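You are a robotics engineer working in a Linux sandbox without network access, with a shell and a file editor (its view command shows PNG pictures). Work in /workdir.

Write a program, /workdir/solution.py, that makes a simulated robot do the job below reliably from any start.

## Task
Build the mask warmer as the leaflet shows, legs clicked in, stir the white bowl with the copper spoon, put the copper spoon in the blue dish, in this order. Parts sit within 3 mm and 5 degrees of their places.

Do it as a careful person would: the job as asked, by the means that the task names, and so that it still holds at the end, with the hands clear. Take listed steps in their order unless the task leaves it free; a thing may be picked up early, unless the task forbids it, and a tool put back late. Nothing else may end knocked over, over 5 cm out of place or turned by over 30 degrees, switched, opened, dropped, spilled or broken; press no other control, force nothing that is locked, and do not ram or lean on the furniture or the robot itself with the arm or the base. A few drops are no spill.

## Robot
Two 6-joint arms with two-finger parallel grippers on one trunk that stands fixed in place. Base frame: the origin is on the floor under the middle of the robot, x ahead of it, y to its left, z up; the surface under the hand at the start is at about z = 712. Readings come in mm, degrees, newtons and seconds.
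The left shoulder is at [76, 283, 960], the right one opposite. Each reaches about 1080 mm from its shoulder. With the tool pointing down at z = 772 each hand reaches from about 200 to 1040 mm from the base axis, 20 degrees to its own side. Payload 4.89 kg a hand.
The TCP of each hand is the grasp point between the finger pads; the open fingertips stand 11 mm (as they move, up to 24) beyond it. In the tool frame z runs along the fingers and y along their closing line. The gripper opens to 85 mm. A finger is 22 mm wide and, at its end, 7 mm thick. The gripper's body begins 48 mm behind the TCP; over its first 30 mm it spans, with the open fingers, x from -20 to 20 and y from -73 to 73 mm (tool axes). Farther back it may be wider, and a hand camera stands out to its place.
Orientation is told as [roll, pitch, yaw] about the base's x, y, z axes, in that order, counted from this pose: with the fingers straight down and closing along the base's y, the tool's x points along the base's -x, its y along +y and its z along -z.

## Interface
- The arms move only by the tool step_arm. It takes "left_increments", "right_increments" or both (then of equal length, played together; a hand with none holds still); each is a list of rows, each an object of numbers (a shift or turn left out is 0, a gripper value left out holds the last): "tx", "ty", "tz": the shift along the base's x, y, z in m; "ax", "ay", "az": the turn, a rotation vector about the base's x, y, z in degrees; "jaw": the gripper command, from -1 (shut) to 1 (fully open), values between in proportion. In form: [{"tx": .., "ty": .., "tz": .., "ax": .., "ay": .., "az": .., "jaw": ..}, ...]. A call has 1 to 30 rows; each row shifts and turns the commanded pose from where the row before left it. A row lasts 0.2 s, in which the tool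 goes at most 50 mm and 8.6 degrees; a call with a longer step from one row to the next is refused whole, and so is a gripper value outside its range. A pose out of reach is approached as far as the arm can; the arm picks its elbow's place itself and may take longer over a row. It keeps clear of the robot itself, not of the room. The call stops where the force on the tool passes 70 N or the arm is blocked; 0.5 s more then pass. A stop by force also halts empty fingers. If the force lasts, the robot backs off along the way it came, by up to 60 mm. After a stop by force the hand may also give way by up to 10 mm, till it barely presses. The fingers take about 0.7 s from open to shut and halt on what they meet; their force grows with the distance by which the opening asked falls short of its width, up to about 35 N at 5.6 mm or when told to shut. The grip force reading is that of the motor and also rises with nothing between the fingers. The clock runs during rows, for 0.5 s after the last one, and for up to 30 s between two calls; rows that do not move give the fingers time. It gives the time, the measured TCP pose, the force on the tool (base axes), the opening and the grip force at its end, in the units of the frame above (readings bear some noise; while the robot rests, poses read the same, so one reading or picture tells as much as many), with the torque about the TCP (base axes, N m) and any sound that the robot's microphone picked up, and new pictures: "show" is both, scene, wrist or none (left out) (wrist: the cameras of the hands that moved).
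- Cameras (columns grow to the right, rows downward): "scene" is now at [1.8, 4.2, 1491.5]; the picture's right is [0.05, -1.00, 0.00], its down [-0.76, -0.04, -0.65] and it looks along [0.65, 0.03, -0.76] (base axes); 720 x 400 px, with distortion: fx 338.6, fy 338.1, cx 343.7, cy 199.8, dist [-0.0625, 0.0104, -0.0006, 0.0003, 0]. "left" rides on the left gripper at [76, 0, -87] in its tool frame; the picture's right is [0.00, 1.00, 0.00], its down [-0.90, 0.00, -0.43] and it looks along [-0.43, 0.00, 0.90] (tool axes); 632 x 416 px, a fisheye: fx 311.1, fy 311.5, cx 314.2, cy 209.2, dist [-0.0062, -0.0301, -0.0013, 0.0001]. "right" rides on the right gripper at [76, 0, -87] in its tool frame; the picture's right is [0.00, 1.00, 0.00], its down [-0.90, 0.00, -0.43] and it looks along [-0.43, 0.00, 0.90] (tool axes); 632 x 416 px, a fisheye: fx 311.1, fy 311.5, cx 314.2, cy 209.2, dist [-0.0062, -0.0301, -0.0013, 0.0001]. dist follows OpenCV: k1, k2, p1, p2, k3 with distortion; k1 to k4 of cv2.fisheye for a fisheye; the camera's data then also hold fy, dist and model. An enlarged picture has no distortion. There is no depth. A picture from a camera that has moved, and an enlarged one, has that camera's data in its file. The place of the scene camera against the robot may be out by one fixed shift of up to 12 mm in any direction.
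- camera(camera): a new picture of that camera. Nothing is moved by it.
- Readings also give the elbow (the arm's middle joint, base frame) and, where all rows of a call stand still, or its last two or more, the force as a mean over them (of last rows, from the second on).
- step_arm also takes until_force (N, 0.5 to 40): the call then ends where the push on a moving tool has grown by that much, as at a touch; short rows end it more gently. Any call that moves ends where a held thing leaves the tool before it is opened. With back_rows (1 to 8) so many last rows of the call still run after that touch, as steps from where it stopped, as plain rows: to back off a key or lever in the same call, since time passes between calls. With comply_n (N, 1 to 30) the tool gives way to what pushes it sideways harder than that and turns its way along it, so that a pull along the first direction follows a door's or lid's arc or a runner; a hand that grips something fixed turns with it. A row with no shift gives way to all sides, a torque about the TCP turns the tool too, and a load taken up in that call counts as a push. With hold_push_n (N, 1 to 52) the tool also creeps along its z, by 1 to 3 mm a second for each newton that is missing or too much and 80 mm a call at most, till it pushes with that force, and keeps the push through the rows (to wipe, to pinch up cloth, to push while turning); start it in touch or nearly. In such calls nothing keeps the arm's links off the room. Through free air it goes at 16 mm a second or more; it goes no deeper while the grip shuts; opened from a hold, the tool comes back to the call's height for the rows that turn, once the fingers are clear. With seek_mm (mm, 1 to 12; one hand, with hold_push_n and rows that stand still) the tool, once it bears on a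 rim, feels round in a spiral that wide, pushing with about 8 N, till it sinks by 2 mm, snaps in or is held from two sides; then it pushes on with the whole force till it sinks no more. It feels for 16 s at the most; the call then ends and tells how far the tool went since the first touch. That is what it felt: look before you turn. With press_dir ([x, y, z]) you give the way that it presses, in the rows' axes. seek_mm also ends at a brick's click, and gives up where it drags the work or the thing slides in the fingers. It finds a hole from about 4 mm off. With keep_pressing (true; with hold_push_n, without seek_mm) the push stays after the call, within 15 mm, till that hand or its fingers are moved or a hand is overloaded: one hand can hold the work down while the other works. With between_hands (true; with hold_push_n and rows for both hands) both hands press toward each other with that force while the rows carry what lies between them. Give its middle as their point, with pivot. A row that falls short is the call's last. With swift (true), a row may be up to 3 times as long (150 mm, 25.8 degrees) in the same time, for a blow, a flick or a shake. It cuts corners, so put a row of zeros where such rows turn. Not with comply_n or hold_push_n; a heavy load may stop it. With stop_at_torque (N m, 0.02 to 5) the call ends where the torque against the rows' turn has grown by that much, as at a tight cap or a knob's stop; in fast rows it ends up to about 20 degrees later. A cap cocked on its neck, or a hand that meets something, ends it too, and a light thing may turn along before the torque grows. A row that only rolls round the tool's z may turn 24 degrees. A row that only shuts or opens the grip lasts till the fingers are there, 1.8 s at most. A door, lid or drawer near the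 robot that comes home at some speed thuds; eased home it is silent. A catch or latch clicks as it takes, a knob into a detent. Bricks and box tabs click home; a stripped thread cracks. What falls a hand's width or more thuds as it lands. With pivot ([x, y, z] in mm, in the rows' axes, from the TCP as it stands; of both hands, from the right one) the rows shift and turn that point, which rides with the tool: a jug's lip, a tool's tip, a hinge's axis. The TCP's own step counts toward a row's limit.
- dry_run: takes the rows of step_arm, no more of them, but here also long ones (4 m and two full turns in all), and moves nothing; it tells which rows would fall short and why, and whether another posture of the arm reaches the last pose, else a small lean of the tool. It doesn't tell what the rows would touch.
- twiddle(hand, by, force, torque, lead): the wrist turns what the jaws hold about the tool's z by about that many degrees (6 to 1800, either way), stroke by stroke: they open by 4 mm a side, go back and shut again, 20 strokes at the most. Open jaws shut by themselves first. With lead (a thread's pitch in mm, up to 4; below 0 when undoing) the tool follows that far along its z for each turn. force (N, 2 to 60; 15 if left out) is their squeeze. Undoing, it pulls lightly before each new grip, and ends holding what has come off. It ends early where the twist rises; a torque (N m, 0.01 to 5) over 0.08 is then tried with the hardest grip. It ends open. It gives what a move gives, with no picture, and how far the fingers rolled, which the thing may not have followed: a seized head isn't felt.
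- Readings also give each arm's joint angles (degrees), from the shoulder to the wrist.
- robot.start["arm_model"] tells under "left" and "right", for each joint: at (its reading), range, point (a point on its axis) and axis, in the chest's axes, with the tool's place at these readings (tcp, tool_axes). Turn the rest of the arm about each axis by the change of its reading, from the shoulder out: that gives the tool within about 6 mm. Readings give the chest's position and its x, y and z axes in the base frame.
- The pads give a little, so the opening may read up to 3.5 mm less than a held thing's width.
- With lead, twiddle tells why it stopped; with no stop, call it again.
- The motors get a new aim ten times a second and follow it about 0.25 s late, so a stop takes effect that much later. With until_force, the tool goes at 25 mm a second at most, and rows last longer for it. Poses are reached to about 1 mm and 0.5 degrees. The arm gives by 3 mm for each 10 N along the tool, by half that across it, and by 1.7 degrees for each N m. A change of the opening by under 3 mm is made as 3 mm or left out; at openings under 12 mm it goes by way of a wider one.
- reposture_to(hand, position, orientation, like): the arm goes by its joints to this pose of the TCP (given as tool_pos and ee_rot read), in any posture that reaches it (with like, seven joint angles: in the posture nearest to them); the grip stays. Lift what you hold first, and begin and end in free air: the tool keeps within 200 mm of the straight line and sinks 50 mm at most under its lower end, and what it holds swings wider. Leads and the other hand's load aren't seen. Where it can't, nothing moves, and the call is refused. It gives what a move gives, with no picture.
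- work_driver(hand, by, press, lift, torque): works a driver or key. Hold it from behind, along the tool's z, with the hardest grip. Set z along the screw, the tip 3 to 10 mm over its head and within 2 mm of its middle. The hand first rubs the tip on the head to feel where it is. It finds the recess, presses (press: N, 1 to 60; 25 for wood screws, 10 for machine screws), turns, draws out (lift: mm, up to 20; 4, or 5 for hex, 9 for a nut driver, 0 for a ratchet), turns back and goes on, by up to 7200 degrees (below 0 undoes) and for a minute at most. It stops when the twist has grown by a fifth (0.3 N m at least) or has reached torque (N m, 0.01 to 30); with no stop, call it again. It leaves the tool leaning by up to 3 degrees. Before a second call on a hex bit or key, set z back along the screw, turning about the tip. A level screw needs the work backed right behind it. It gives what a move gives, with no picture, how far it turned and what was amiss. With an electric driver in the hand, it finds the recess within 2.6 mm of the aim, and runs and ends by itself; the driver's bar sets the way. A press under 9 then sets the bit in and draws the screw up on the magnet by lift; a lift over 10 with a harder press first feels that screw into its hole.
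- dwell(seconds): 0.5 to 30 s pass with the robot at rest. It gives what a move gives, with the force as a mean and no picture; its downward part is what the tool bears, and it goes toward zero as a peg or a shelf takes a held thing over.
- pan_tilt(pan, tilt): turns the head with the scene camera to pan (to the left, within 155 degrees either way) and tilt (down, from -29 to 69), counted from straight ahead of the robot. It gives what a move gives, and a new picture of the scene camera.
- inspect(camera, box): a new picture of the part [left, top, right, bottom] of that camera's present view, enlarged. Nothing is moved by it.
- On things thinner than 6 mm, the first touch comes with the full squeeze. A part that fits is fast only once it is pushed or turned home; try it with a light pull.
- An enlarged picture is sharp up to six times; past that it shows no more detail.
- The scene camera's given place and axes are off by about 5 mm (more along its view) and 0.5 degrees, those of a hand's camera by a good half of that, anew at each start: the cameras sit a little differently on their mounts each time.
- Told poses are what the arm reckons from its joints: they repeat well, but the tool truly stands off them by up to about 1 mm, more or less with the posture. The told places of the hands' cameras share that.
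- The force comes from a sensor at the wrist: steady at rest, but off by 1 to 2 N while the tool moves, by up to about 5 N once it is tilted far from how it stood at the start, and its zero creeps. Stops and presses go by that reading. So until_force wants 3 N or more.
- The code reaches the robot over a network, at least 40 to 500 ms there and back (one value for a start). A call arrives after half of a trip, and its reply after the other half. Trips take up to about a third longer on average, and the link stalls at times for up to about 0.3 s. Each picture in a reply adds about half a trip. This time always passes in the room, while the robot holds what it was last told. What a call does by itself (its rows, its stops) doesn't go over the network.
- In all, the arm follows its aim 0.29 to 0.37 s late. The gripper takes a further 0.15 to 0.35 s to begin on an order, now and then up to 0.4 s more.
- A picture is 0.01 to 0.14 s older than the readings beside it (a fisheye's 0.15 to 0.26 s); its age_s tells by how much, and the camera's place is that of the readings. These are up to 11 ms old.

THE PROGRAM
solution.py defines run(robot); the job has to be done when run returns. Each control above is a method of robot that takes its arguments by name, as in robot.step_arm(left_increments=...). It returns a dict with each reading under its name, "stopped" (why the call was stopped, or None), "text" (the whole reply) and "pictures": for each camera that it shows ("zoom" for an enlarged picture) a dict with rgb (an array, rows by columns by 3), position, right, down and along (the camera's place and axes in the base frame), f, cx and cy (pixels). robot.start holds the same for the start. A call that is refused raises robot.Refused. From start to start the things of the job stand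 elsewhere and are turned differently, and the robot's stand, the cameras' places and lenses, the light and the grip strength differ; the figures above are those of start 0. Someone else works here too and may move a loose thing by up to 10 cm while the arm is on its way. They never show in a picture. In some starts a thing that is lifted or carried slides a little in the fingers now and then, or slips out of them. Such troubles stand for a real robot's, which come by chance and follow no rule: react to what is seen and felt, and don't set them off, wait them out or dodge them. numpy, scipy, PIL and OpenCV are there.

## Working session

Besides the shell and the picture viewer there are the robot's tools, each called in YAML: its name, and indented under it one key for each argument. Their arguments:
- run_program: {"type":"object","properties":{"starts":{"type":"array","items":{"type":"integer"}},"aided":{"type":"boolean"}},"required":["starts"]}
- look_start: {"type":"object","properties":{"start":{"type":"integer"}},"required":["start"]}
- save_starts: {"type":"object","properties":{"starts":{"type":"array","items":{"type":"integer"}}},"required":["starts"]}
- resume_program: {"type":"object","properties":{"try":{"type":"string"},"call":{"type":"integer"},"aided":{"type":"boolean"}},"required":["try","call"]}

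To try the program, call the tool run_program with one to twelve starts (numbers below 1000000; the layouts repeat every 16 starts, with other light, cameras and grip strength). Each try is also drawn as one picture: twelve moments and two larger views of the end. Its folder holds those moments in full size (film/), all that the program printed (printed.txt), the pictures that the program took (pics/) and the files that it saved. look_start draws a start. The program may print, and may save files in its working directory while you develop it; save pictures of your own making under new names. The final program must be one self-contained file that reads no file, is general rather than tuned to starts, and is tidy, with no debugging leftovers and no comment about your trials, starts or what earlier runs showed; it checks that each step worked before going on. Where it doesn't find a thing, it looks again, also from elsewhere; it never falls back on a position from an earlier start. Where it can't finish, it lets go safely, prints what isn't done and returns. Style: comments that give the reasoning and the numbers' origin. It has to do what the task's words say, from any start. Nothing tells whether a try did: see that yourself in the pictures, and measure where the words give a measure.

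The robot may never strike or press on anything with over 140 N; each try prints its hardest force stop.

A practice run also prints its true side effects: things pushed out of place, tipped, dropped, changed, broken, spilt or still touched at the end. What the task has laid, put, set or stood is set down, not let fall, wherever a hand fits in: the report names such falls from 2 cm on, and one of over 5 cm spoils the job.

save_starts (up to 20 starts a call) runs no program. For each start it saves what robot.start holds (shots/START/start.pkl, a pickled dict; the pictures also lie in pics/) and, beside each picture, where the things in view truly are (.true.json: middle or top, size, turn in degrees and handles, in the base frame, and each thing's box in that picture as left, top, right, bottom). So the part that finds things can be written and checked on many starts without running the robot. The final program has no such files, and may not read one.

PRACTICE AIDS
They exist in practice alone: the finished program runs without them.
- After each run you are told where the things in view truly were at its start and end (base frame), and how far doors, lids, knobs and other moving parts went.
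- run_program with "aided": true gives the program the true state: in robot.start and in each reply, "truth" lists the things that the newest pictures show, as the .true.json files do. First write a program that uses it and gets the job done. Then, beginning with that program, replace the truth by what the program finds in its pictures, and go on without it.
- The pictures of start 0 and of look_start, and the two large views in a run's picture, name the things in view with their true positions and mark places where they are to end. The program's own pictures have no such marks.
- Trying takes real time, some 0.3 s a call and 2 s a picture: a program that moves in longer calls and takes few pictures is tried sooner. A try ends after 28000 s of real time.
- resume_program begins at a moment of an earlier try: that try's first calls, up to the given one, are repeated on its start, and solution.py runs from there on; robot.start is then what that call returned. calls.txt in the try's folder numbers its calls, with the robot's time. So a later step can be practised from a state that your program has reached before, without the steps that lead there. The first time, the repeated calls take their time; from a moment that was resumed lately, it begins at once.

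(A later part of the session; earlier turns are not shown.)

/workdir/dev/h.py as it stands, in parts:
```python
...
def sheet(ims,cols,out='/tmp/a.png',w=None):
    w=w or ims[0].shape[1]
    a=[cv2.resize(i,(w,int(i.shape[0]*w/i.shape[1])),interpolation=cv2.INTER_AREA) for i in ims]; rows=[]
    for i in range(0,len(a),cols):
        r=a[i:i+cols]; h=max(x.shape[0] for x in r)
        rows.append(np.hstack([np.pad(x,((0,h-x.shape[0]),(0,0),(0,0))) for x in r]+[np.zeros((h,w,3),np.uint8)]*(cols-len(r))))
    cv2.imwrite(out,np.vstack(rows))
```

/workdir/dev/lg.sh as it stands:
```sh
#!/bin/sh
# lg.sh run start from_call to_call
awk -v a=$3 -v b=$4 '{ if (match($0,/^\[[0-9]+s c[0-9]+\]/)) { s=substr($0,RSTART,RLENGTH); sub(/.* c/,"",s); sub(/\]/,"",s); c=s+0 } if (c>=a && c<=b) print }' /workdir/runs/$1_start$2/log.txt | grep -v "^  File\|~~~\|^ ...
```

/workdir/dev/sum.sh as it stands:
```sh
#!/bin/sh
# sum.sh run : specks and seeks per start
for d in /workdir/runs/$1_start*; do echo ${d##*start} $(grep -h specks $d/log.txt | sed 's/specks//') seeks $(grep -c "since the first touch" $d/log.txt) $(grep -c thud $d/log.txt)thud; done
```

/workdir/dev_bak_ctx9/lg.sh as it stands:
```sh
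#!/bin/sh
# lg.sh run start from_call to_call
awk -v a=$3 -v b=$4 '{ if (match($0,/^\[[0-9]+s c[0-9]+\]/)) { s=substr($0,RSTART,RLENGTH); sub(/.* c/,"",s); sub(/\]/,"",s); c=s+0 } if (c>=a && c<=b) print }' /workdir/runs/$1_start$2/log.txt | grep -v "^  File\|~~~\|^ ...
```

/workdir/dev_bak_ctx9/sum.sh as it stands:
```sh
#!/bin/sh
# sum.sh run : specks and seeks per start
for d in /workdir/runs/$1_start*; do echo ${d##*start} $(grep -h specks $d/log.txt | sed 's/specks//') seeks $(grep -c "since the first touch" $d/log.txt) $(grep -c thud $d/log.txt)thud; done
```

run_program:
  starts: [89,90,91,92,93,94,95,96,97,98,99,100]

```text
start 89: the program ran to its end; ended at 744 s after 266 calls; force stops 0; side effects: none; picture: runs/054_start89/film.png
truly, at the start (base frame, mm): red candle cup middle [364.0, -101.0, 727.0], turned 2.0 degrees; beeswax candle middle [446.0, -68.0, 732.0], turned -54.0 degrees; warming plate middle [820.0, 42.0, 721.0], turned -74.0 degrees; white bowl middle [545.0, -258.0, 744.0], turned 34.0 degrees; brass leg middle [759.0, 237.0, 765.0], turned -36.0 degrees; brass leg middle [729.0, 196.0, 765.0], turned -36.0 degrees; brass leg middle [699.0, 156.0, 765.0], turned -36.0 degrees; brass leg middle [670.0, 116.0, 765.0], turned -36.0 degrees; copper spoon middle [515.0, 52.0, 720.0], turned 64.0 degrees; blue dish top [324.0, -249.0, 715.0], turned -38.0 degrees; leg block middle [714.0, 176.0, 722.0], turned -126.0 degrees; warmer base middle [626.0, -75.0, 722.0], turned -135.0 degrees; blue dish middle [324.0, -249.0, 719.0], turned -38.0 degrees
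truly, at the end (base frame, mm): red candle cup middle [625.0, -75.0, 734.0], turned 18.0 degrees; beeswax candle middle [625.0, -75.0, 743.0], turned -38.0 degrees; warming plate middle [626.0, -76.0, 807.0], turned -45.0 degrees; white bowl middle [625.0, -76.0, 835.0], turned 48.0 degrees; brass leg middle [553.0, -75.0, 766.0], turned -60.0 degrees; brass leg middle [626.0, -2.0, 766.0], turned -59.0 degrees; brass leg middle [626.0, -149.0, 766.0], turned -60.0 degrees; copper spoon middle [314.0, -237.0, 724.0], turned 142.0 degrees; blue dish top [324.0, -249.0, 715.0], turned -38.0 degrees; second window handle middle [661.0, -723.0, 1077.0], turned to 0.0 degrees (shut 0.0, open 90.0); pink gift box left front ear middle [266.0, -606.0, 713.0], turned to -0.0 degrees (shut 90.0, open 0.0)
truly, parts that move: second window handle turns from 0 (shut) to 90 (open) degrees: 0 at the start, 0 to 0 on the way, 0 at the end; pink gift box left front ear turns from 90 (shut) to 0 (open) degrees: -0 at the start, -0 to -0 on the way, -0 at the end; pink gift box inner wall turns from 90 (shut) to 0 (open) degrees: 0 at the start, 0 to 0 on the way, 0 at the end; pink gift box wall top turns from 90 (shut) to 0 (open) degrees: -0 at the start, -0 to -0 on the way, -0 at the end; pink gift box right front ear turns from 90 (shut) to 0 (open) degrees: -0 at the start, -0 to -0 on the way, -0 at the end
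cpu 69 [] | The job is done.

start 90: the program ran to its end; ended at 741 s after 273 calls; force stops 0; side effects: none; picture: runs/054_start90/film.png
truly, at the start (base frame, mm): red candle cup middle [508.0, -147.0, 727.0], turned -2.0 degrees; beeswax candle middle [447.0, -203.0, 732.0], turned 143.0 degrees; warming plate middle [829.0, 1.0, 721.0], turned 165.0 degrees; white bowl middle [581.0, -288.0, 744.0], turned 46.0 degrees; brass leg middle [796.0, 226.0, 765.0], turned -31.0 degrees; brass leg middle [770.0, 183.0, 765.0], turned -31.0 degrees; brass leg middle [744.0, 140.0, 765.0], turned -31.0 degrees; brass leg middle [718.0, 97.0, 765.0], turned -31.0 degrees; copper spoon middle [589.0, -28.0, 720.0], turned 41.0 degrees; blue dish top [435.0, -330.0, 715.0], turned -41.0 degrees; blue dish middle [435.0, -330.0, 719.0], turned -41.0 degrees; leg block middle [757.0, 162.0, 722.0], turned -121.0 degrees; honey tin middle [312.0, -418.0, 722.0], turned -135.0 degrees; wrapped shea bar middle [375.0, -474.0, 722.0], turned -127.0 degrees; flat oil bottle middle [441.0, -531.0, 721.0], turned -55.0 degrees
truly, at the end (base frame, mm): red candle cup middle [694.0, -146.0, 734.0], turned 15.0 degrees; beeswax candle middle [694.0, -147.0, 743.0], turned 159.0 degrees; warming plate middle [696.0, -145.0, 807.0], turned 136.0 degrees; white bowl middle [696.0, -147.0, 835.0], turned 62.0 degrees; brass leg middle [622.0, -147.0, 766.0], turned -57.0 degrees; brass leg middle [694.0, -72.0, 766.0], turned -57.0 degrees; brass leg middle [696.0, -219.0, 766.0], turned -44.0 degrees; copper spoon middle [434.0, -328.0, 724.0], turned -41.0 degrees; blue dish top [435.0, -330.0, 715.0], turned -41.0 degrees; pink gift box left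 front ear middle [336.0, -677.0, 713.0], turned to -0.0 degrees (shut 90.0, open 0.0); pink gift box wall top middle [276.0, -581.0, 713.0], turned to -0.0 degrees (shut 90.0, open 0.0); pink gift box inner wall middle [295.0, -562.0, 713.0], turned to 0.0 degrees (shut 90.0, open 0.0); pink gift box front wall middle [257.0, -600.0, 713.0], turned to -0.0 degrees (shut 90.0, open 0.0); second window handle middle [732.0, -794.0, 1077.0], turned to 0.0 degrees (shut 0.0, open 90.0)
truly, parts that move: pink gift box left front ear turns from 90 (shut) to 0 (open) degrees: -0 at the start, -0 to -0 on the way, -0 at the end; pink gift box wall top turns from 90 (shut) to 0 (open) degrees: -0 at the start, -0 to -0 on the way, -0 at the end; pink gift box inner wall turns from 90 (shut) to 0 (open) degrees: 0 at the start, 0 to 0 on the way, 0 at the end; pink gift box front wall turns from 90 (shut) to 0 (open) degrees: -0 at the start, -0 to -0 on the way, -0 at the end; second window handle turns from 0 (shut) to 90 (open) degrees: 0 at the start, 0 to 0 on the way, 0 at the end; pink gift box right front ear turns from 90 (shut) to 0 (open) degrees: -0 at the start, -0 to -0 on the way, -0 at the end
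cpu 66 [] | The job is done.

start 91: the program ran to its end; ended at 685 s after 294 calls; force stops 0; side effects: none; picture: runs/054_start91/film.png
truly, at the start (base frame, mm): red candle cup middle [701.0, 137.0, 727.0], turned 115.0 degrees; beeswax candle middle [605.0, -158.0, 732.0], turned 97.0 degrees; warming plate middle [1019.0, 161.0, 721.0], turned -64.0 degrees; white bowl middle [717.0, -220.0, 744.0], turned -47.0 degrees; brass leg middle [881.0, 272.0, 765.0], turned -52.0 degrees; brass leg middle [841.0, 242.0, 765.0], turned -52.0 degrees; brass leg middle [802.0, 211.0, 765.0], turned -52.0 degrees; brass leg middle [762.0, 181.0, 765.0], turned -52.0 degrees; copper spoon middle [572.0, -8.0, 720.0], turned -143.0 degrees; blue dish top [488.0, -209.0, 715.0], turned -43.0 degrees; blue dish middle [488.0, -209.0, 719.0], turned -43.0 degrees; leg block middle [821.0, 226.0, 722.0], turned -142.0 degrees; wrapped shea bar middle [446.0, -333.0, 722.0], turned -127.0 degrees; honey tin middle [383.0, -276.0, 722.0], turned -135.0 degrees; flat oil bottle middle [512.0, -389.0, 721.0], turned -55.0 degrees; warmer base middle [768.0, -4.0, 722.0], turned -135.0 degrees
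truly, at the end (base frame, mm): red candle cup middle [766.0, -5.0, 734.0], turned 115.0 degrees; beeswax candle middle [767.0, -4.0, 743.0], turned 125.0 degrees; warming plate middle [766.0, -4.0, 807.0], turned -135.0 degrees; white bowl middle [767.0, -4.0, 835.0], turned -64.0 degrees; brass leg middle [693.0, -4.0, 766.0], turned -78.0 degrees; brass leg middle [766.0, 69.0, 766.0], turned -61.0 degrees; brass leg middle [766.0, -78.0, 766.0], turned -76.0 degrees; brass leg middle [840.0, -4.0, 766.0], turned -61.0 degrees; copper spoon middle [492.0, -209.0, 724.0], turned 137.0 degrees; blue dish top [488.0, -209.0, 715.0], turned -43.0 degrees; pink gift box left side middle [338.0, -605.0, 713.0], turned to 0.0 degrees (shut 90.0, open 0.0); pink gift box left back ear middle [271.0, -672.0, 713.0], turned to 0.0 degrees (shut 90.0, open 0.0)
truly, parts that move: pink gift box left side turns from 90 (shut) to 0 (open) degrees: 0 at the start, 0 to 0 on the way, 0 at the end; pink gift box left back ear turns from 90 (shut) to 0 (open) degrees: 0 at the start, 0 to 0 on the way, 0 at the end; pink gift box inner wall turns from 90 (shut) to 0 (open) degrees: 0 at the start, 0 to 0 on the way, 0 at the end; pink gift box wall top turns from 90 (shut) to 0 (open) degrees: -0 at the start, -0 to -0 on the way, -0 at the end
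cpu 80 ['[144s c55] stopped in row 11 (left hand): the held thing left the tool; the'] | The job is done.

start 92: the program ran to its end; ended at 653 s after 269 calls; force stops 0; side effects: none; picture: runs/054_start92/film.png
truly, at the start (base frame, mm): red candle cup middle [538.0, 78.0, 727.0], turned 156.0 degrees; beeswax candle middle [586.0, -28.0, 732.0], turned -114.0 degrees; warming plate middle [965.0, 187.0, 721.0], turned -45.0 degrees; white bowl middle [684.0, -110.0, 744.0], turned 173.0 degrees; brass leg middle [912.0, 399.0, 765.0], turned -27.0 degrees; brass leg middle [889.0, 354.0, 765.0], turned -27.0 degrees; brass leg middle [866.0, 310.0, 765.0], turned -27.0 degrees; brass leg middle [843.0, 266.0, 765.0], turned -27.0 degrees; copper spoon middle [668.0, 203.0, 720.0], turned -110.0 degrees; blue dish top [486.0, -116.0, 715.0], turned -47.0 degrees; blue dish middle [486.0, -116.0, 719.0], turned -47.0 degrees; wrapped shea bar middle [446.0, -262.0, 722.0], turned -127.0 degrees; leg block middle [878.0, 332.0, 722.0], turned -117.0 degrees; flat oil bottle middle [512.0, -318.0, 721.0], turned -55.0 degrees; honey tin middle [383.0, -206.0, 722.0], turned -135.0 degrees
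truly, at the end (base frame, mm): red candle cup middle [768.0, 67.0, 734.0], turned 156.0 degrees; beeswax candle middle [768.0, 67.0, 743.0], turned -99.0 degrees; warming plate middle [768.0, 67.0, 807.0], turned -135.0 degrees; white bowl middle [768.0, 67.0, 835.0], turned -173.0 degrees; brass leg middle [694.0, 66.0, 766.0], turned -44.0 degrees; brass leg middle [768.0, 140.0, 766.0], turned -44.0 degrees; brass leg middle [768.0, -7.0, 766.0], turned -44.0 degrees; brass leg middle [841.0, 66.0, 766.0], turned -44.0 degrees; copper spoon middle [488.0, -115.0, 724.0], turned 133.0 degrees; blue dish top [486.0, -116.0, 715.0], turned -47.0 degrees; pink gift box left back ear middle [271.0, -601.0, 713.0], turned to 0.0 degrees (shut 90.0, open 0.0); pink gift box left side middle [338.0, -534.0, 713.0], turned to 0.0 degrees (shut 90.0, open 0.0)
truly, parts that move: pink gift box left back ear turns from 90 (shut) to 0 (open) degrees: 0 at the start, 0 to 0 on the way, 0 at the end; pink gift box left side turns from 90 (shut) to 0 (open) degrees: 0 at the start, 0 to 0 on the way, 0 at the end; pink gift box inner wall turns from 90 (shut) to 0 (open) degrees: 0 at the start, 0 to 0 on the way, 0 at the end; pink gift box wall top turns from 90 (shut) to 0 (open) degrees: -0 at the start, -0 to -0 on the way, -0 at the end
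cpu 62 [] | The job is done.

start 93: the program ran to its end; ended at 775 s after 329 calls; force stops 0; side effects: none; picture: runs/054_start93/film.png
truly, at the start (base frame, mm): red candle cup middle [586.0, -27.0, 727.0], turned -84.0 degrees; beeswax candle middle [579.0, -226.0, 732.0], turned -135.0 degrees; warming plate middle [957.0, 68.0, 721.0], turned -103.0 degrees; white bowl middle [702.0, -264.0, 744.0], turned -30.0 degrees; brass leg middle [871.0, 288.0, 765.0], turned -25.0 degrees; brass leg middle [850.0, 243.0, 765.0], turned -25.0 degrees; brass leg middle [828.0, 197.0, 765.0], turned -25.0 degrees; brass leg middle [807.0, 152.0, 765.0], turned -25.0 degrees; copper spoon middle [684.0, 79.0, 720.0], turned 176.0 degrees; blue dish top [495.0, -288.0, 715.0], turned -52.0 degrees; blue dish middle [495.0, -288.0, 719.0], turned -52.0 degrees; warmer base middle [768.0, -75.0, 722.0], turned -135.0 degrees; honey tin middle [383.0, -347.0, 722.0], turned -135.0 degrees; wrapped shea bar middle [446.0, -404.0, 722.0], turned -127.0 degrees; flat oil bottle middle [512.0, -460.0, 721.0], turned -55.0 degrees
truly, at the end (base frame, mm): red candle cup middle [768.0, -75.0, 734.0], turned -84.0 degrees; beeswax candle middle [768.0, -75.0, 743.0], turned -120.0 degrees; warming plate middle [769.0, -75.0, 807.0], turned -135.0 degrees; white bowl middle [769.0, -74.0, 835.0], turned -44.0 degrees; brass leg middle [694.0, -75.0, 766.0], turned -57.0 degrees; brass leg middle [768.0, -1.0, 766.0], turned -40.0 degrees; brass leg middle [767.0, -149.0, 766.0], turned -45.0 degrees; brass leg middle [841.0, -75.0, 766.0], turned -57.0 degrees; copper spoon middle [497.0, -289.0, 724.0], turned -52.0 degrees; blue dish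 top [495.0, -288.0, 715.0], turned -52.0 degrees; pink gift box left side middle [338.0, -675.0, 713.0], turned to 0.0 degrees (shut 90.0, open 0.0); pink gift box middle [260.0, -597.0, 713.0], turned 135.0 degrees; pink gift box left front ear middle [407.0, -606.0, 713.0], turned to -0.0 degrees (shut 90.0, open 0.0); pink gift box front wall middle [328.0, -529.0, 713.0], turned to -0.0 degrees (shut 90.0, open 0.0)
truly, parts that move: pink gift box left side turns from 90 (shut) to 0 (open) degrees: 0 at the start, 0 to 0 on the way, 0 at the end; pink gift box left front ear turns from 90 (shut) to 0 (open) degrees: -0 at the start, -0 to -0 on the way, -0 at the end; pink gift box front wall turns from 90 (shut) to 0 (open) degrees: -0 at the start, -0 to -0 on the way, -0 at the end; pink gift box inner wall turns from 90 (shut) to 0 (open) degrees: 0 at the start, 0 to 0 on the way, 0 at the end; pink gift box right front ear turns from 90 (shut) to 0 (open) degrees: -0 at the start, -0 to -0 on the way, -0 at the end; pink gift box wall top turns from 90 (shut) to 0 (open) degrees: -0 at the start, -0 to -0 on the way, -0 at the end
cpu 106 ['[302s c130] the leg did not click'] | The job is done.

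start 94: the program ran to its end; ended at 614 s after 270 calls; force stops 0; side effects: none; picture: runs/054_start94/film.png
truly, at the start (base frame, mm): red candle cup middle [606.0, 62.0, 727.0], turned 113.0 degrees; beeswax candle middle [457.0, -58.0, 732.0], turned 109.0 degrees; warming plate middle [994.0, 86.0, 721.0], turned 139.0 degrees; white bowl middle [657.0, -145.0, 744.0], turned -30.0 degrees; brass leg middle [894.0, 324.0, 765.0], turned -22.0 degrees; brass leg middle [875.0, 278.0, 765.0], turned -22.0 degrees; brass leg middle [857.0, 231.0, 765.0], turned -22.0 degrees; brass leg middle [838.0, 185.0, 765.0], turned -22.0 degrees; copper spoon middle [704.0, 61.0, 720.0], turned 46.0 degrees; blue dish top [553.0, -244.0, 715.0], turned -41.0 degrees; blue dish middle [553.0, -244.0, 719.0], turned -41.0 degrees; honey tin middle [418.0, -312.0, 722.0], turned -135.0 degrees; wrapped shea bar middle [482.0, -368.0, 722.0], turned -127.0 degrees; flat oil bottle middle [547.0, -424.0, 721.0], turned -55.0 degrees; warmer base middle [803.0, -40.0, 722.0], turned -135.0 degrees; leg block middle [866.0, 254.0, 722.0], turned -112.0 degrees
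truly, at the end (base frame, mm): red candle cup middle [801.0, -39.0, 734.0], turned 98.0 degrees; beeswax candle middle [802.0, -39.0, 743.0], turned 140.0 degrees; warming plate middle [801.0, -40.0, 807.0], turned 135.0 degrees; white bowl middle [801.0, -40.0, 835.0], turned -46.0 degrees; brass leg middle [727.0, -39.0, 766.0], turned -60.0 degrees; brass leg middle [801.0, 35.0, 766.0], turned -30.0 degrees; brass leg middle [801.0, -113.0, 766.0], turned -45.0 degrees; brass leg middle [874.0, -39.0, 766.0], turned -30.0 degrees; copper spoon middle [552.0, -248.0, 724.0], turned -42.0 degrees; blue dish top [553.0, -244.0, 715.0], turned -41.0 degrees; pink gift box left side middle [374.0, -640.0, 713.0], turned to 0.0 degrees (shut 90.0, open 0.0); pink gift box middle [295.0, -562.0, 713.0], turned 135.0 degrees; pink gift box left back ear middle [306.0, -707.0, 713.0], turned to 0.0 degrees (shut 90.0, open 0.0); pink gift box back wall middle [228.0, -629.0, 713.0], turned to -0.0 degrees (shut 90.0, open 0.0)
truly, parts that move: pink gift box left side turns from 90 (shut) to 0 (open) degrees: 0 at the start, 0 to 0 on the way, 0 at the end; pink gift box left back ear turns from 90 (shut) to 0 (open) degrees: 0 at the start, 0 to 0 on the way, 0 at the end; pink gift box back wall turns from 90 (shut) to 0 (open) degrees: -0 at the start, -0 to -0 on the way, -0 at the end; pink gift box right front ear turns from 90 (shut) to 0 (open) degrees: -0 at the start, -0 to -0 on the way, -0 at the end; pink gift box inner wall turns from 90 (shut) to 0 (open) degrees: 0 at the start, 0 to 0 on the way, 0 at the end; pink gift box wall top turns from 90 (shut) to 0 (open) degrees: -0 at the start, -0 to -0 on the way, -0 at the end
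cpu 68 [] | The job is done.

start 95: the program ran to its end; ended at 644 s after 267 calls; force stops 0; side effects: none; picture: runs/054_start95/film.png
truly, at the start (base frame, mm): red candle cup middle [489.0, 11.0, 727.0], turned -105.0 degrees; beeswax candle middle [463.0, -77.0, 732.0], turned 138.0 degrees; warming plate middle [902.0, 135.0, 721.0], turned -153.0 degrees; white bowl middle [596.0, -160.0, 744.0], turned -44.0 degrees; brass leg middle [839.0, 287.0, 765.0], turned -38.0 degrees; brass leg middle [808.0, 248.0, 765.0], turned -38.0 degrees; brass leg middle [778.0, 208.0, 765.0], turned -38.0 degrees; brass leg middle [747.0, 169.0, 765.0], turned -38.0 degrees; copper spoon middle [597.0, 103.0, 720.0], turned -132.0 degrees; blue dish top [421.0, -206.0, 715.0], turned -54.0 degrees; leaflet middle [877.0, -259.0, 845.0], turned -128.0 degrees; warmer base middle [697.0, -4.0, 722.0], turned -135.0 degrees; blue dish middle [421.0, -206.0, 719.0], turned -54.0 degrees; leg block middle [793.0, 228.0, 722.0], turned -128.0 degrees; flat oil bottle middle [441.0, -389.0, 721.0], turned -55.0 degrees; wrapped shea bar middle [376.0, -333.0, 722.0], turned -127.0 degrees
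truly, at the end (base frame, mm): red candle cup middle [697.0, -4.0, 734.0], turned -106.0 degrees; beeswax candle middle [696.0, -4.0, 743.0], turned 153.0 degrees; warming plate middle [697.0, -4.0, 807.0], turned -135.0 degrees; white bowl middle [697.0, -5.0, 835.0], turned -30.0 degrees; brass leg middle [624.0, -4.0, 766.0], turned -79.0 degrees; brass leg middle [697.0, 70.0, 766.0], turned -42.0 degrees; brass leg middle [697.0, -78.0, 766.0], turned -57.0 degrees; brass leg middle [771.0, -4.0, 766.0], turned -43.0 degrees; copper spoon middle [423.0, -206.0, 724.0], turned 125.0 degrees; blue dish top [421.0, -206.0, 715.0], turned -54.0 degrees; second window handle middle [732.0, -652.0, 1077.0], turned to 0.0 degrees (shut 0.0, open 90.0); pink gift box left side middle [268.0, -604.0, 713.0], turned to 0.0 degrees (shut 90.0, open 0.0); pink gift box left front ear middle [337.0, -535.0, 713.0], turned to -0.0 degrees (shut 90.0, open 0.0)
truly, parts that move: pink gift box left side turns from 90 (shut) to 0 (open) degrees: 0 at the start, 0 to 0 on the way, 0 at the end; pink gift box left front ear turns from 90 (shut) to 0 (open) degrees: -0 at the start, -0 to -0 on the way, -0 at the end; pink gift box inner wall turns from 90 (shut) to 0 (open) degrees: 0 at the start, 0 to 0 on the way, 0 at the end; pink gift box right front ear turns from 90 (shut) to 0 (open) degrees: -0 at the start, -0 to -0 on the way, -0 at the end; second window handle turns from 0 (shut) to 90 (open) degrees: 0 at the start, 0 to 0 on the way, 0 at the end; pink gift box wall top turns from 90 (shut) to 0 (open) degrees: -0 at the start, -0 to -0 on the way, -0 at the end
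cpu 62 [] | The job is done.

start 96: the program ran to its end; ended at 731 s after 304 calls; force stops 0; side effects: none; picture: runs/054_start96/film.png
truly, at the start (base frame, mm): red candle cup middle [580.0, -33.0, 727.0], turned 127.0 degrees; beeswax candle middle [462.0, -5.0, 732.0], turned 83.0 degrees; warming plate middle [963.0, 150.0, 721.0], turned 45.0 degrees; white bowl middle [645.0, -150.0, 744.0], turned -42.0 degrees; brass leg middle [901.0, 318.0, 765.0], turned -69.0 degrees; brass leg middle [854.0, 300.0, 765.0], turned -69.0 degrees; brass leg middle [808.0, 282.0, 765.0], turned -69.0 degrees; brass leg middle [761.0, 263.0, 765.0], turned -69.0 degrees; copper spoon middle [648.0, 102.0, 720.0], turned 61.0 degrees; blue dish top [536.0, -241.0, 715.0], turned -39.0 degrees; blue dish middle [536.0, -241.0, 719.0], turned -39.0 degrees; wrapped shea bar middle [446.0, -333.0, 722.0], turned -127.0 degrees; flat oil bottle middle [512.0, -389.0, 721.0], turned -55.0 degrees; honey tin middle [383.0, -276.0, 722.0], turned -135.0 degrees; pink gift box inner wall middle [366.0, -420.0, 713.0], turned to 0.0 degrees (shut 90.0, open 0.0); pink gift box wall top middle [347.0, -439.0, 713.0], turned to -0.0 degrees (shut 90.0, open 0.0)
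truly, at the end (base frame, mm): red candle cup middle [767.0, -5.0, 734.0], turned 141.0 degrees; beeswax candle middle [767.0, -4.0, 743.0], turned 98.0 degrees; warming plate middle [767.0, -4.0, 807.0], turned -45.0 degrees; white bowl middle [767.0, -5.0, 835.0], turned -26.0 degrees; brass leg middle [694.0, -4.0, 766.0], turned -105.0 degrees; brass leg middle [768.0, 69.0, 766.0], turned -90.0 degrees; brass leg middle [768.0, -78.0, 766.0], turned -105.0 degrees; copper spoon middle [532.0, -235.0, 724.0], turned -38.0 degrees; blue dish top [536.0, -241.0, 715.0], turned -39.0 degrees; pink gift box left side middle [338.0, -605.0, 713.0], turned to 0.0 degrees (shut 90.0, open 0.0); pink gift box left back ear middle [271.0, -672.0, 713.0], turned to 0.0 degrees (shut 90.0, open 0.0)
truly, parts that move: pink gift box inner wall turns from 90 (shut) to 0 (open) degrees: 0 at the start, 0 to 0 on the way, 0 at the end; pink gift box wall top turns from 90 (shut) to 0 (open) degrees: -0 at the start, -0 to -0 on the way, -0 at the end; pink gift box left side turns from 90 (shut) to 0 (open) degrees: 0 at the start, 0 to 0 on the way, 0 at the end; pink gift box left back ear turns from 90 (shut) to 0 (open) degrees: 0 at the start, 0 to 0 on the way, 0 at the end
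cpu 100 ['[587s c254] the spoon has slipped out or turned over', '[592s c258] the spoon has slipped out or turned over'] | The job is done.

start 97: the program ran to its end; ended at 599 s after 269 calls; force stops 0; side effects: none; picture: runs/054_start97/film.png
truly, at the start (base frame, mm): red candle cup middle [525.0, 36.0, 727.0], turned 102.0 degrees; beeswax candle middle [658.0, 188.0, 732.0], turned -63.0 degrees; warming plate middle [999.0, 140.0, 721.0], turned 133.0 degrees; white bowl middle [614.0, -35.0, 744.0], turned -48.0 degrees; brass leg middle [920.0, 400.0, 765.0], turned -47.0 degrees; brass leg middle [883.0, 366.0, 765.0], turned -47.0 degrees; brass leg middle [847.0, 331.0, 765.0], turned -47.0 degrees; brass leg middle [810.0, 297.0, 765.0], turned -47.0 degrees; copper spoon middle [737.0, 166.0, 720.0], turned 45.0 degrees; blue dish top [555.0, -188.0, 715.0], turned -41.0 degrees; blue dish middle [555.0, -188.0, 719.0], turned -41.0 degrees; honey tin middle [418.0, -241.0, 722.0], turned -135.0 degrees; wrapped shea bar middle [482.0, -298.0, 722.0], turned -127.0 degrees; leg block middle [865.0, 348.0, 722.0], turned -137.0 degrees; flat oil bottle middle [547.0, -354.0, 721.0], turned -55.0 degrees
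truly, at the end (base frame, mm): red candle cup middle [802.0, 30.0, 734.0], turned 115.0 degrees; beeswax candle middle [803.0, 30.0, 743.0], turned -64.0 degrees; warming plate middle [803.0, 31.0, 807.0], turned 134.0 degrees; white bowl middle [803.0, 31.0, 835.0], turned -50.0 degrees; brass leg middle [729.0, 31.0, 766.0], turned -75.0 degrees; brass leg middle [804.0, 103.0, 766.0], turned -62.0 degrees; brass leg middle [802.0, -44.0, 766.0], turned -77.0 degrees; brass leg middle [876.0, 29.0, 766.0], turned -61.0 degrees; copper spoon middle [553.0, -186.0, 724.0], turned -42.0 degrees; blue dish top [555.0, -188.0, 715.0], turned -41.0 degrees; pink gift box left back ear middle [306.0, -636.0, 713.0], turned to 0.0 degrees (shut 90.0, open 0.0); pink gift box left side middle [374.0, -569.0, 713.0], turned to 0.0 degrees (shut 90.0, open 0.0)
truly, parts that move: pink gift box left back ear turns from 90 (shut) to 0 (open) degrees: 0 at the start, 0 to 0 on the way, 0 at the end; pink gift box left side turns from 90 (shut) to 0 (open) degrees: 0 at the start, 0 to 0 on the way, 0 at the end; pink gift box inner wall turns from 90 (shut) to 0 (open) degrees: 0 at the start, 0 to 0 on the way, 0 at the end; pink gift box wall top turns from 90 (shut) to 0 (open) degrees: -0 at the start, -0 to -0 on the way, -0 at the end
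cpu 65 [] | The job is done.

start 98: the program ran to its end; ended at 728 s after 312 calls; force stops 0; side effects: none; picture: runs/054_start98/film.png
truly, at the start (base frame, mm): red candle cup middle [446.0, -98.0, 727.0], turned 139.0 degrees; beeswax candle middle [385.0, -167.0, 732.0], turned -36.0 degrees; warming plate middle [898.0, 80.0, 721.0], turned 164.0 degrees; white bowl middle [536.0, -250.0, 744.0], turned -60.0 degrees; brass leg middle [775.0, 164.0, 765.0], turned -61.0 degrees; brass leg middle [731.0, 141.0, 765.0], turned -61.0 degrees; brass leg middle [687.0, 117.0, 765.0], turned -61.0 degrees; brass leg middle [643.0, 93.0, 765.0], turned -61.0 degrees; copper spoon middle [533.0, 0.0, 720.0], turned 87.0 degrees; blue dish top [372.0, -305.0, 715.0], turned -40.0 degrees; leg block middle [709.0, 129.0, 722.0], turned -151.0 degrees; leaflet middle [767.0, -386.0, 845.0], turned -142.0 degrees; blue dish middle [372.0, -305.0, 719.0], turned -40.0 degrees; warmer base middle [662.0, -110.0, 722.0], turned -135.0 degrees
truly, at the end (base frame, mm): red candle cup middle [661.0, -110.0, 734.0], turned 153.0 degrees; beeswax candle middle [662.0, -110.0, 743.0], turned -21.0 degrees; warming plate middle [898.0, 80.0, 721.0], turned 164.0 degrees; white bowl middle [536.0, -250.0, 744.0], turned -60.0 degrees; brass leg middle [766.0, 168.0, 739.0], turned -110.0 degrees; brass leg middle [662.0, -36.0, 766.0], turned -76.0 degrees; brass leg middle [661.0, -184.0, 766.0], turned -77.0 degrees; brass leg middle [735.0, -110.0, 766.0], turned -80.0 degrees; copper spoon middle [484.0, -91.0, 720.0], turned -120.0 degrees; blue dish top [372.0, -305.0, 715.0], turned -40.0 degrees; second window handle middle [697.0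, -758.0, 1077.0], turned to 0.0 degrees (shut 0.0, open 90.0); pink gift box left front ear middle [301.0, -641.0, 713.0], turned to -0.0 degrees (shut 90.0, open 0.0)
truly, parts that move: second window handle turns from 0 (shut) to 90 (open) degrees: 0 at the start, 0 to 0 on the way, 0 at the end; pink gift box left front ear turns from 90 (shut) to 0 (open) degrees: -0 at the start, -0 to -0 on the way, -0 at the end; pink gift box inner wall turns from 90 (shut) to 0 (open) degrees: 0 at the start, 0 to 0 on the way, 0 at the end
cpu 102 ['[484s c208] the leg did not click', '[507s c220] the leg did not click', '[563s c242] the leg is not between the fingers', '[602s c259] the leg is not between the fingers', '[640s c276] the leg is not between the fingers', '[679s c293] the leg is not between the fingers', '[718s c310] the leg is not between the fingers'] | Not done: click in leg 4; lay the plate on the legs; set the bowl in the ring; stir the bowl; lay th

start 99: the program ran to its end; ended at 725 s after 283 calls; force stops 0; side effects: none; picture: runs/054_start99/film.png
truly, at the start (base frame, mm): red candle cup middle [593.0, -43.0, 727.0], turned 33.0 degrees; beeswax candle middle [599.0, 66.0, 732.0], turned -105.0 degrees; warming plate middle [967.0, 117.0, 721.0], turned 62.0 degrees; white bowl middle [664.0, -142.0, 744.0], turned 40.0 degrees; brass leg middle [892.0, 292.0, 765.0], turned -46.0 degrees; brass leg middle [856.0, 257.0, 765.0], turned -46.0 degrees; brass leg middle [820.0, 223.0, 765.0], turned -46.0 degrees; brass leg middle [784.0, 188.0, 765.0], turned -46.0 degrees; copper spoon middle [715.0, 69.0, 720.0], turned 37.0 degrees; blue dish top [539.0, -254.0, 715.0], turned -34.0 degrees; blue dish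 middle [539.0, -254.0, 719.0], turned -34.0 degrees; leg block middle [838.0, 240.0, 722.0], turned -136.0 degrees; wrapped shea bar middle [482.0, -368.0, 722.0], turned -127.0 degrees; flat oil bottle middle [547.0, -424.0, 721.0], turned -55.0 degrees; honey tin middle [418.0, -312.0, 722.0], turned -135.0 degrees; pink gift box inner wall middle [402.0, -456.0, 713.0], turned to 0.0 degrees (shut 90.0, open 0.0)
truly, at the end (base frame, mm): red candle cup middle [804.0, -39.0, 734.0], turned 33.0 degrees; beeswax candle middle [804.0, -39.0, 743.0], turned -105.0 degrees; warming plate middle [803.0, -40.0, 807.0], turned 45.0 degrees; white bowl middle [802.0, -39.0, 835.0], turned 40.0 degrees; brass leg middle [729.0, -40.0, 766.0], turned -80.0 degrees; brass leg middle [803.0, 34.0, 766.0], turned -63.0 degrees; brass leg middle [803.0, -113.0, 766.0], turned -80.0 degrees; brass leg middle [877.0, -39.0, 766.0], turned -64.0 degrees; copper spoon middle [540.0, -259.0, 724.0], turned -35.0 degrees; blue dish top [539.0, -254.0, 715.0], turned -34.0 degrees; pink gift box left side middle [374.0, -640.0, 713.0], turned to 0.0 degrees (shut 90.0, open 0.0); pink gift box middle [295.0, -562.0, 713.0], turned 135.0 degrees; pink gift box left back ear middle [306.0, -707.0, 713.0], turned to 0.0 degrees (shut 90.0, open 0.0); pink gift box back wall middle [228.0, -629.0, 713.0], turned to -0.0 degrees (shut 90.0, open 0.0)
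truly, parts that move: pink gift box inner wall turns from 90 (shut) to 0 (open) degrees: 0 at the start, 0 to 0 on the way, 0 at the end; pink gift box left side turns from 90 (shut) to 0 (open) degrees: 0 at the start, 0 to 0 on the way, 0 at the end; pink gift box left back ear turns from 90 (shut) to 0 (open) degrees: 0 at the start, 0 to 0 on the way, 0 at the end; pink gift box back wall turns from 90 (shut) to 0 (open) degrees: -0 at the start, -0 to -0 on the way, -0 at the end; pink gift box right front ear turns from 90 (shut) to 0 (open) degrees: -0 at the start, -0 to -0 on the way, -0 at the end; pink gift box wall top turns from 90 (shut) to 0 (open) degrees: -0 at the start, -0 to -0 on the way, -0 at the end
cpu 82 [] | The job is done.

start 100: the program ran to its end; ended at 611 s after 267 calls; force stops 0; side effects: none; picture: runs/054_start100/film.png
truly, at the start (base frame, mm): red candle cup middle [501.0, -40.0, 727.0], turned -76.0 degrees; beeswax candle middle [463.0, 25.0, 732.0], turned 66.0 degrees; warming plate middle [920.0, 146.0, 721.0], turned -4.0 degrees; white bowl middle [621.0, -111.0, 744.0], turned 25.0 degrees; brass leg middle [885.0, 370.0, 765.0], turned -57.0 degrees; brass leg middle [843.0, 343.0, 765.0], turned -57.0 degrees; brass leg middle [801.0, 316.0, 765.0], turned -57.0 degrees; brass leg middle [759.0, 289.0, 765.0], turned -57.0 degrees; copper spoon middle [611.0, 160.0, 720.0], turned -120.0 degrees; blue dish top [490.0, -185.0, 715.0], turned -42.0 degrees; blue dish middle [490.0, -185.0, 719.0], turned -42.0 degrees; leaflet middle [924.0, -222.0, 845.0], turned -130.0 degrees; flat oil bottle middle [477.0, -354.0, 721.0], turned -55.0 degrees; warmer base middle [733.0, 31.0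, 722.0], turned -135.0 degrees; wrapped shea bar middle [411.0, -298.0, 722.0], turned -127.0 degrees; leg block middle [822.0, 329.0, 722.0], turned -147.0 degrees
truly, at the end (base frame, mm): red candle cup middle [731.0, 32.0, 734.0], turned -60.0 degrees; beeswax candle middle [732.0, 32.0, 743.0], turned 83.0 degrees; warming plate middle [733.0, 32.0, 807.0], turned -45.0 degrees; white bowl middle [732.0, 33.0, 835.0], turned 42.0 degrees; brass leg middle [658.0, 32.0, 766.0], turned -89.0 degrees; brass leg middle [731.0, 106.0, 766.0], turned -73.0 degrees; brass leg middle [732.0, -41.0, 766.0], turned -89.0 degrees; brass leg middle [805.0, 33.0, 766.0], turned -72.0 degrees; copper spoon middle [489.0, -186.0, 724.0], turned 139.0 degrees; blue dish top [490.0, -185.0, 715.0], turned -42.0 degrees; pink gift box left side middle [303.0, -569.0, 713.0], turned to 0.0 degrees (shut 90.0, open 0.0); second window handle middle [767.0, -617.0, 1077.0], turned to 0.0 degrees (shut 0.0, open 90.0); pink gift box left back ear middle [235.0, -636.0, 713.0], turned to 0.0 degrees (shut 90.0, open 0.0)
truly, parts that move: pink gift box left side turns from 90 (shut) to 0 (open) degrees: 0 at the start, 0 to 0 on the way, 0 at the end; second window handle turns from 0 (shut) to 90 (open) degrees: 0 at the start, 0 to 0 on the way, 0 at the end; pink gift box left back ear turns from 90 (shut) to 0 (open) degrees: 0 at the start, 0 to 0 on the way, 0 at the end; pink gift box inner wall turns from 90 (shut) to 0 (open) degrees: 0 at the start, 0 to 0 on the way, 0 at the end; pink gift box wall top turns from 90 (shut) to 0 (open) degrees: -0 at the start, -0 to -0 on the way, -0 at the end
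cpu 69 [] | The job is done.
```

```bash
cd /workdir/dev; ./sum.sh 054; for s in 89 90 96; do grep -c "heard: snap" ../runs/054_start$s/log.txt; done; ./lg.sh 054 98 190 262 230 | grep -v borne_out | head -70
```

```text
100 before 0.258 [-0.5 0.7] after 0.0 w 12.0 [-0.7 0.7] seeks 1 0thud
89 before 0.27 [-0.5 -0.2] after 0.0 w 12.2 [-0.4 -0.3] seeks 0 0thud
90 before 0.261 [-0.9 -1.1] after 0.0 w 12.0 [-1.1 -1. ] seeks 1 0thud
91 before 0.255 [1.1 0.4] after 0.0 w 12.0 [1. 0.5] seeks 1 0thud
92 before 0.261 [ 0.6 -0.3] after 0.0 w 12.2 [ 0.4 -0.3] seeks 0 0thud
93 before 0.271 [0.6 0.6] after 0.004 w 12.0 [0.7 0.3] seeks 1 0thud
94 before 0.265 [-0.4 0.3] after 0.0 w 12.1 [-0. 0.4] seeks 0 0thud
95 before 0.257 [-1.1 -0.3] after 0.0 w 11.9 [-1. -0.4] seeks 0 0thud
96 before 0.256 [ 0.1 -0.9] after 0.0 w 11.0 [ 0.4 -0.9] seeks 0 0thud
97 before 0.265 [ 0.3 -0.6] after 0.0 w 12.0 [ 0.3 -0.8] seeks 1 0thud
98 seeks 1 0thud
99 before 0.265 [0.3 1.5] after 0.0 w 12.1 [0.1 1.6] seeks 1 0thud
4
4
4
[440s c190] #54 confirm base ok (661.6,-110.4,712.0 y44.7 t0.0) d=[-0. -0.1 0. ] r=[0. 0. 0.1] ag=0.91/138 col=0.88
[440s c191] #55 check_load leg ok (592.2,-113.9,777.9 y15.3 t11.1) d=[ 4.2 -3.4 0.4] r=[-6.6 -8.9 -0. ] ag=0.82/94 col=0.95
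 in hand leg [ 4.2 -3.4 0.4] [ 1.2 -11. 0.1] w 13.6 slide 4.6
[447s c193] #56 confirm base ok (660.9,-109.9,712.0 y44.5 t0.0) d=[-0.7 0.5 0. ] r=[ 0. 0. -0.3] ag=0.88/118 col=0.62
[447s c194] #57 check_load leg ok (582.6,-106.2,774.2 y14.2 t4.6) d=[-5.3 3.3 -2.8] r=[ 2.5 3.7 -0.6] ag=0.83/94 col=1.00
 in hand leg [-5.3 3.3 -2.8] [-0.5 4.4 0.6] w 13.6 slide 4.1
[452s c196] #58 confirm base ok (660.2,-109.5,712.0 y44.6 t0.0) d=[-0.7 0.4 0. ] r=[0. 0. 0.1] ag=0.80/130 col=0.73
[452s c197] #59 check_load leg ok (587.4,-109.7,778.0 y14.1 t1.3) d=[ 0.8 -0.6 0.1] r=[-0.6 -1.3 -0. ] ag=0.76/86 col=1.00
 in hand leg [ 0.8 -0.6 0.1] [-0.1 -1.4 -0. ] w 13.6 slide 0.5
[460s c200] line_up [ 0.7 -0.4 18. ]
[461s c201] creep (True, ([-0.8, 0.4, 17.2]), [-0.4, -0.3, -0.5], '(586.4,-108.8,735.7 y14.7 t0.2)')
[463s c202] [597.7, -116.1, 804.9] w 13.6 g 24.1 F [2.0, -1.8, 11.4] []
[479s c205] [597.9, -118.8, 758.5] w 13.6 g 24.5 F [-0.6, 0.0, 2.4] ['the left tool went since the first touch: [1.1, -3.3, -46.2]', 'stopped in row 6 (left hand): it sank and bears again, or is held from two sides; the commanded 
[481s c206] [598.0, -118.9, 758.4] w 13.6 g 23.9 F [-8.1, 5.9, 28.3] []
[482s c207] [598.1, -119.0, 758.4] w 13.6 g 24.6 F [-10.6, 8.3, 40.3] []
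[484s c208] TROUBLE the leg did not click
Trouble (click in leg 4): the leg did not click
[485s c209] [598.8, -119.2, 759.0] w 13.6 g 23.8 F [-0.7, 0.1, -0.9] []
[489s c210] bring [-35. 711. 5.]
[491s c212] #60 confirm base ok (660.3,-109.6,712.0 y44.6 t0.0) d=[ 0.1 -0.1 0. ] r=[0. 0. 0.] ag=0.84/126 col=0.67
[491s c213] #61 check_load leg ok (588.8,-109.3,776.5 y14.5 t0.3) d=[ 2.5 -0.9 -0.4] r=[-0.1 -0.4 -0. ] ag=0.82/100 col=0.89
 in hand leg [ 2.5 -0.9 -0.4] [-0.1 -0.4 0. ] w 13.6 slide 2.3
[497s c215] line_up [-0.2 0.2 15.9]
[500s c216] creep (False, ([-0.2, -0.7, 0.2]), [-0.7, -0.1, -0.1], '(586.4,-109.6,718.7 y14.5 t0.3)')
[502s c217] [593.8, -115.1, 760.6] w 13.6 g 23.9 F [-0.8, 0.6, 0.4] []
[504s c218] [594.3, -115.2, 758.1] w 13.6 g 24.2 F [-5.5, 6.5, 29.8] []
[506s c219] [594.4, -115.2, 758.0] w 13.6 g 24.2 F [-8.7, 9.2, 40.5] []
[507s c220] TROUBLE the leg did not click
Trouble (click in leg 4): the leg did not click
[508s c221] [593.5, -115.6, 758.2] w 13.6 g 24.0 F [0.4, 0.4, 1.1] []
[512s c222] lay_down (775.3,164.4,721.0 y28.6 t0.0)
[525s c224] creep (False, ([-0. , 0.2, -0.6]), [-0.3, 0.4, -0.6], '(775.3,164.7,705.5 y28.8 t0.1)')
[536s c229] #62 spot base ok (662.2,-110.3,712.0 y44.7 t0.0) d=[ 0.5 -0.7 0. ] r=[0. 0. 0.4] ag=0.99/230 col=1.00
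[543s c233] #63 spot leg block ok (709.0,128.2,712.0 y28.6 t0.0) d=[-0.2 0.1 0. ] r=[0. 0. 0.5] ag=0.91/162 col=0.97
[543s c234] #64 confirm leg NO (776.1,164.4,721.0 y28.6 t0.0) d=[ 1. -0.1 0. ] r=[0. 0. 0.] ag=0.31/125 col=0.39
[548s c236] #65 spot leg NO (769.8,166.0,721.0 y-0.0 t0.0) d=[0.3 0.1 0. ] r=[ 0. 0. -0.] ag=0.65/128 col=1.00
[548s c236] #66 spot leg ok (771.8,166.0,721.0 y0.0 t0.0) d=[-0.5 1.5 0. ] r=[0. 0. 0.] ag=0.71/129 col=0.92
[548s c236] pick ('leg', '(771.8,166.0,721.0 y28.6 t0.0)', ([ -9., 647., -7.]), [[0.0, 0.0, -1.0], [0.0, 0.0, 66.4]], 'camx', np.float64(-0.7))
[555s c239] #67 confirm leg ok (765.7,168.2,721.0 y33.1 t0.0) d=[-6. 2.2 0. ] r=[0. 0. 4.5] ag=0.78/128 col=1.00
[563s c241] creep (False, ([-0.3, -0.3, 0.8]), [-0.3, 0.4, 0.9], '')
[563s c242] #68 confirm leg NO (765.4,168.0,721.0 y28.6 t0.0) d=[-0.3 -0.2 0. ] r=[ 0. 0. -0.] ag=0.54/129 col=0.79
[563s c242] TROUBLE the leg is not between the fingers
Trouble (click in leg 4): the leg is not between the fingers
[574s c246] #69 spot base ok (662.1,-110.3,712.0 y44.7 t0.0) d=[-0.1 -0. 0. ] r=[0. 0. 0.4] ag=0.98/248 col=1.00
[581s c250] #70 spot leg block ok (708.8,128.1,712.0 y28.6 t0.0) d=[-0.1 -0.1 0. ] r=[0. 0. 0.5] ag=0.88/162 col=0.96
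[581s c251] #71 confirm leg NO (766.1,168.4,721.0 y28.6 t0.0) d=[0.5 0.2 0. ] r=[0. 0. 0.] ag=0.33/132 col=0.32
[587s c253] #72 spot leg ok (772.2,163.9,721.0 y-4.5 t0.0) d=[-15.8 2.7 0. ] r=[ 0. 0. -4.5] ag=0.65/129 col=0.92
[587s c253] pick ('leg', '(772.2,163.9,721.0 y28.6 t0.0)', ([-10., 649., -7.]), [[0.0, 0.0, -1.0], [0.0, 0.0, 66.4]], 'camx', np.float64(-0.7))
[595s c256] #73 confirm leg ok (768.4,167.0,721.0 y28.6 t0.0) d=[-3.8 3.1 0. ] r=[0. 0. 0.] ag=0.72/130 col=0.87
[602s c258] creep (False, ([0.2, 0.3, 0. ]), [-0.7, 0.5, 0.5], '')
[602s c259] #74 confirm leg NO (768.3,166.9,721.0 y28.6 t0.0) d=[-0.1 -0. 0. ] r=[ 0. 0. -0.] ag=0.50/130 col=0.76
[602s c259] TROUBLE the leg is not between the fingers
Trouble (click in leg 4): the leg is not between the fingers
```

View /workdir/runs/054_start98/film.png

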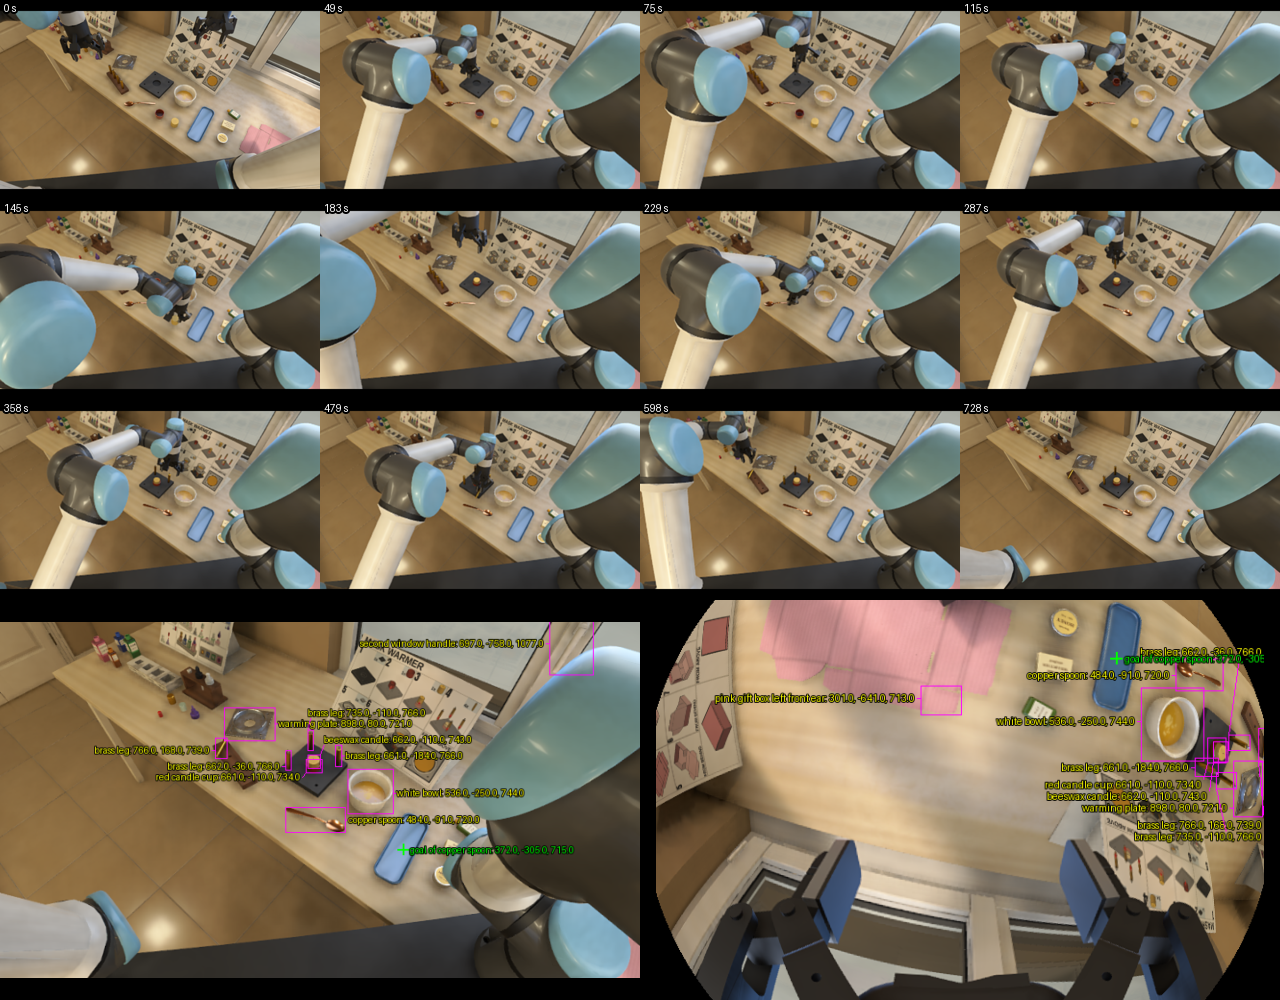

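```bash
cd /workdir/dev; ./lg.sh 054 98 176 191 200 | grep -v borne_out; python - <<'E'
from h import *
sheet([cv2.imread(f'../runs/054_start98/ov{n:03d}.jpg') for n in (53,55,57,59,61,64,66,68)],4,w=440)
E
```

```text
[413s c178] #49 spot leg block ok (709.2,128.1,712.0 y28.6 t0.0) d=[0. 0.2 0. ] r=[0. 0. 0.5] ag=0.91/162 col=1.00
[413s c179] #50 confirm leg ok (776.2,164.4,721.0 y28.6 t0.0) d=[1.1 0.4 0. ] r=[0. 0. 0.] ag=0.98/130 col=1.00
[413s c179] pick ('leg', '(776.2,164.4,721.0 y28.6 t0.0)', ([ -9., 652., -7.]), [[0.0, 0.0, -1.0], [0.0, 0.0, 66.4]], 'camx', np.float64(-0.7))
[421s c182] #51 confirm leg ok (775.7,164.5,721.0 y28.6 t0.0) d=[-0.5 0.1 0. ] r=[0. 0. 0.] ag=0.95/130 col=0.97
[427s c184] creep (False, ([ 0. , -0.4, 0.6]), [-0.4, -0.1, 0.5], '')
[427s c185] #52 confirm leg ok (775.3,164.4,721.0 y28.5 t0.0) d=[-0.3 -0.1 0. ] r=[ 0. 0. -0.] ag=0.86/129 col=1.00
[429s c186] [775.8, 164.2, 788.2] w 14.0 g 23.5 F [-0.5, 0.2, 0.5] []
[432s c188] #53 check_load leg ok (779.8,163.9,750.5 y28.7 t5.7) d=[ 4.8 -0.9 -0.3] r=[-1.6 -5.5 -0. ] ag=0.72/76 col=0.84
 in hand leg [ 4.8 -0.9 -0.3] [ 0. -5.7 0. ] w 13.6 slide 0.8
[432s c188] bring [-35. 666. 4.]
[440s c190] #54 confirm base ok (661.6,-110.4,712.0 y44.7 t0.0) d=[-0. -0.1 0. ] r=[0. 0. 0.1] ag=0.91/138 col=0.88
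[440s c191] #55 check_load leg ok (592.2,-113.9,777.9 y15.3 t11.1) d=[ 4.2 -3.4 0.4] r=[-6.6 -8.9 -0. ] ag=0.82/94 col=0.95
 in hand leg [ 4.2 -3.4 0.4] [ 1.2 -11. 0.1] w 13.6 slide 4.6
```

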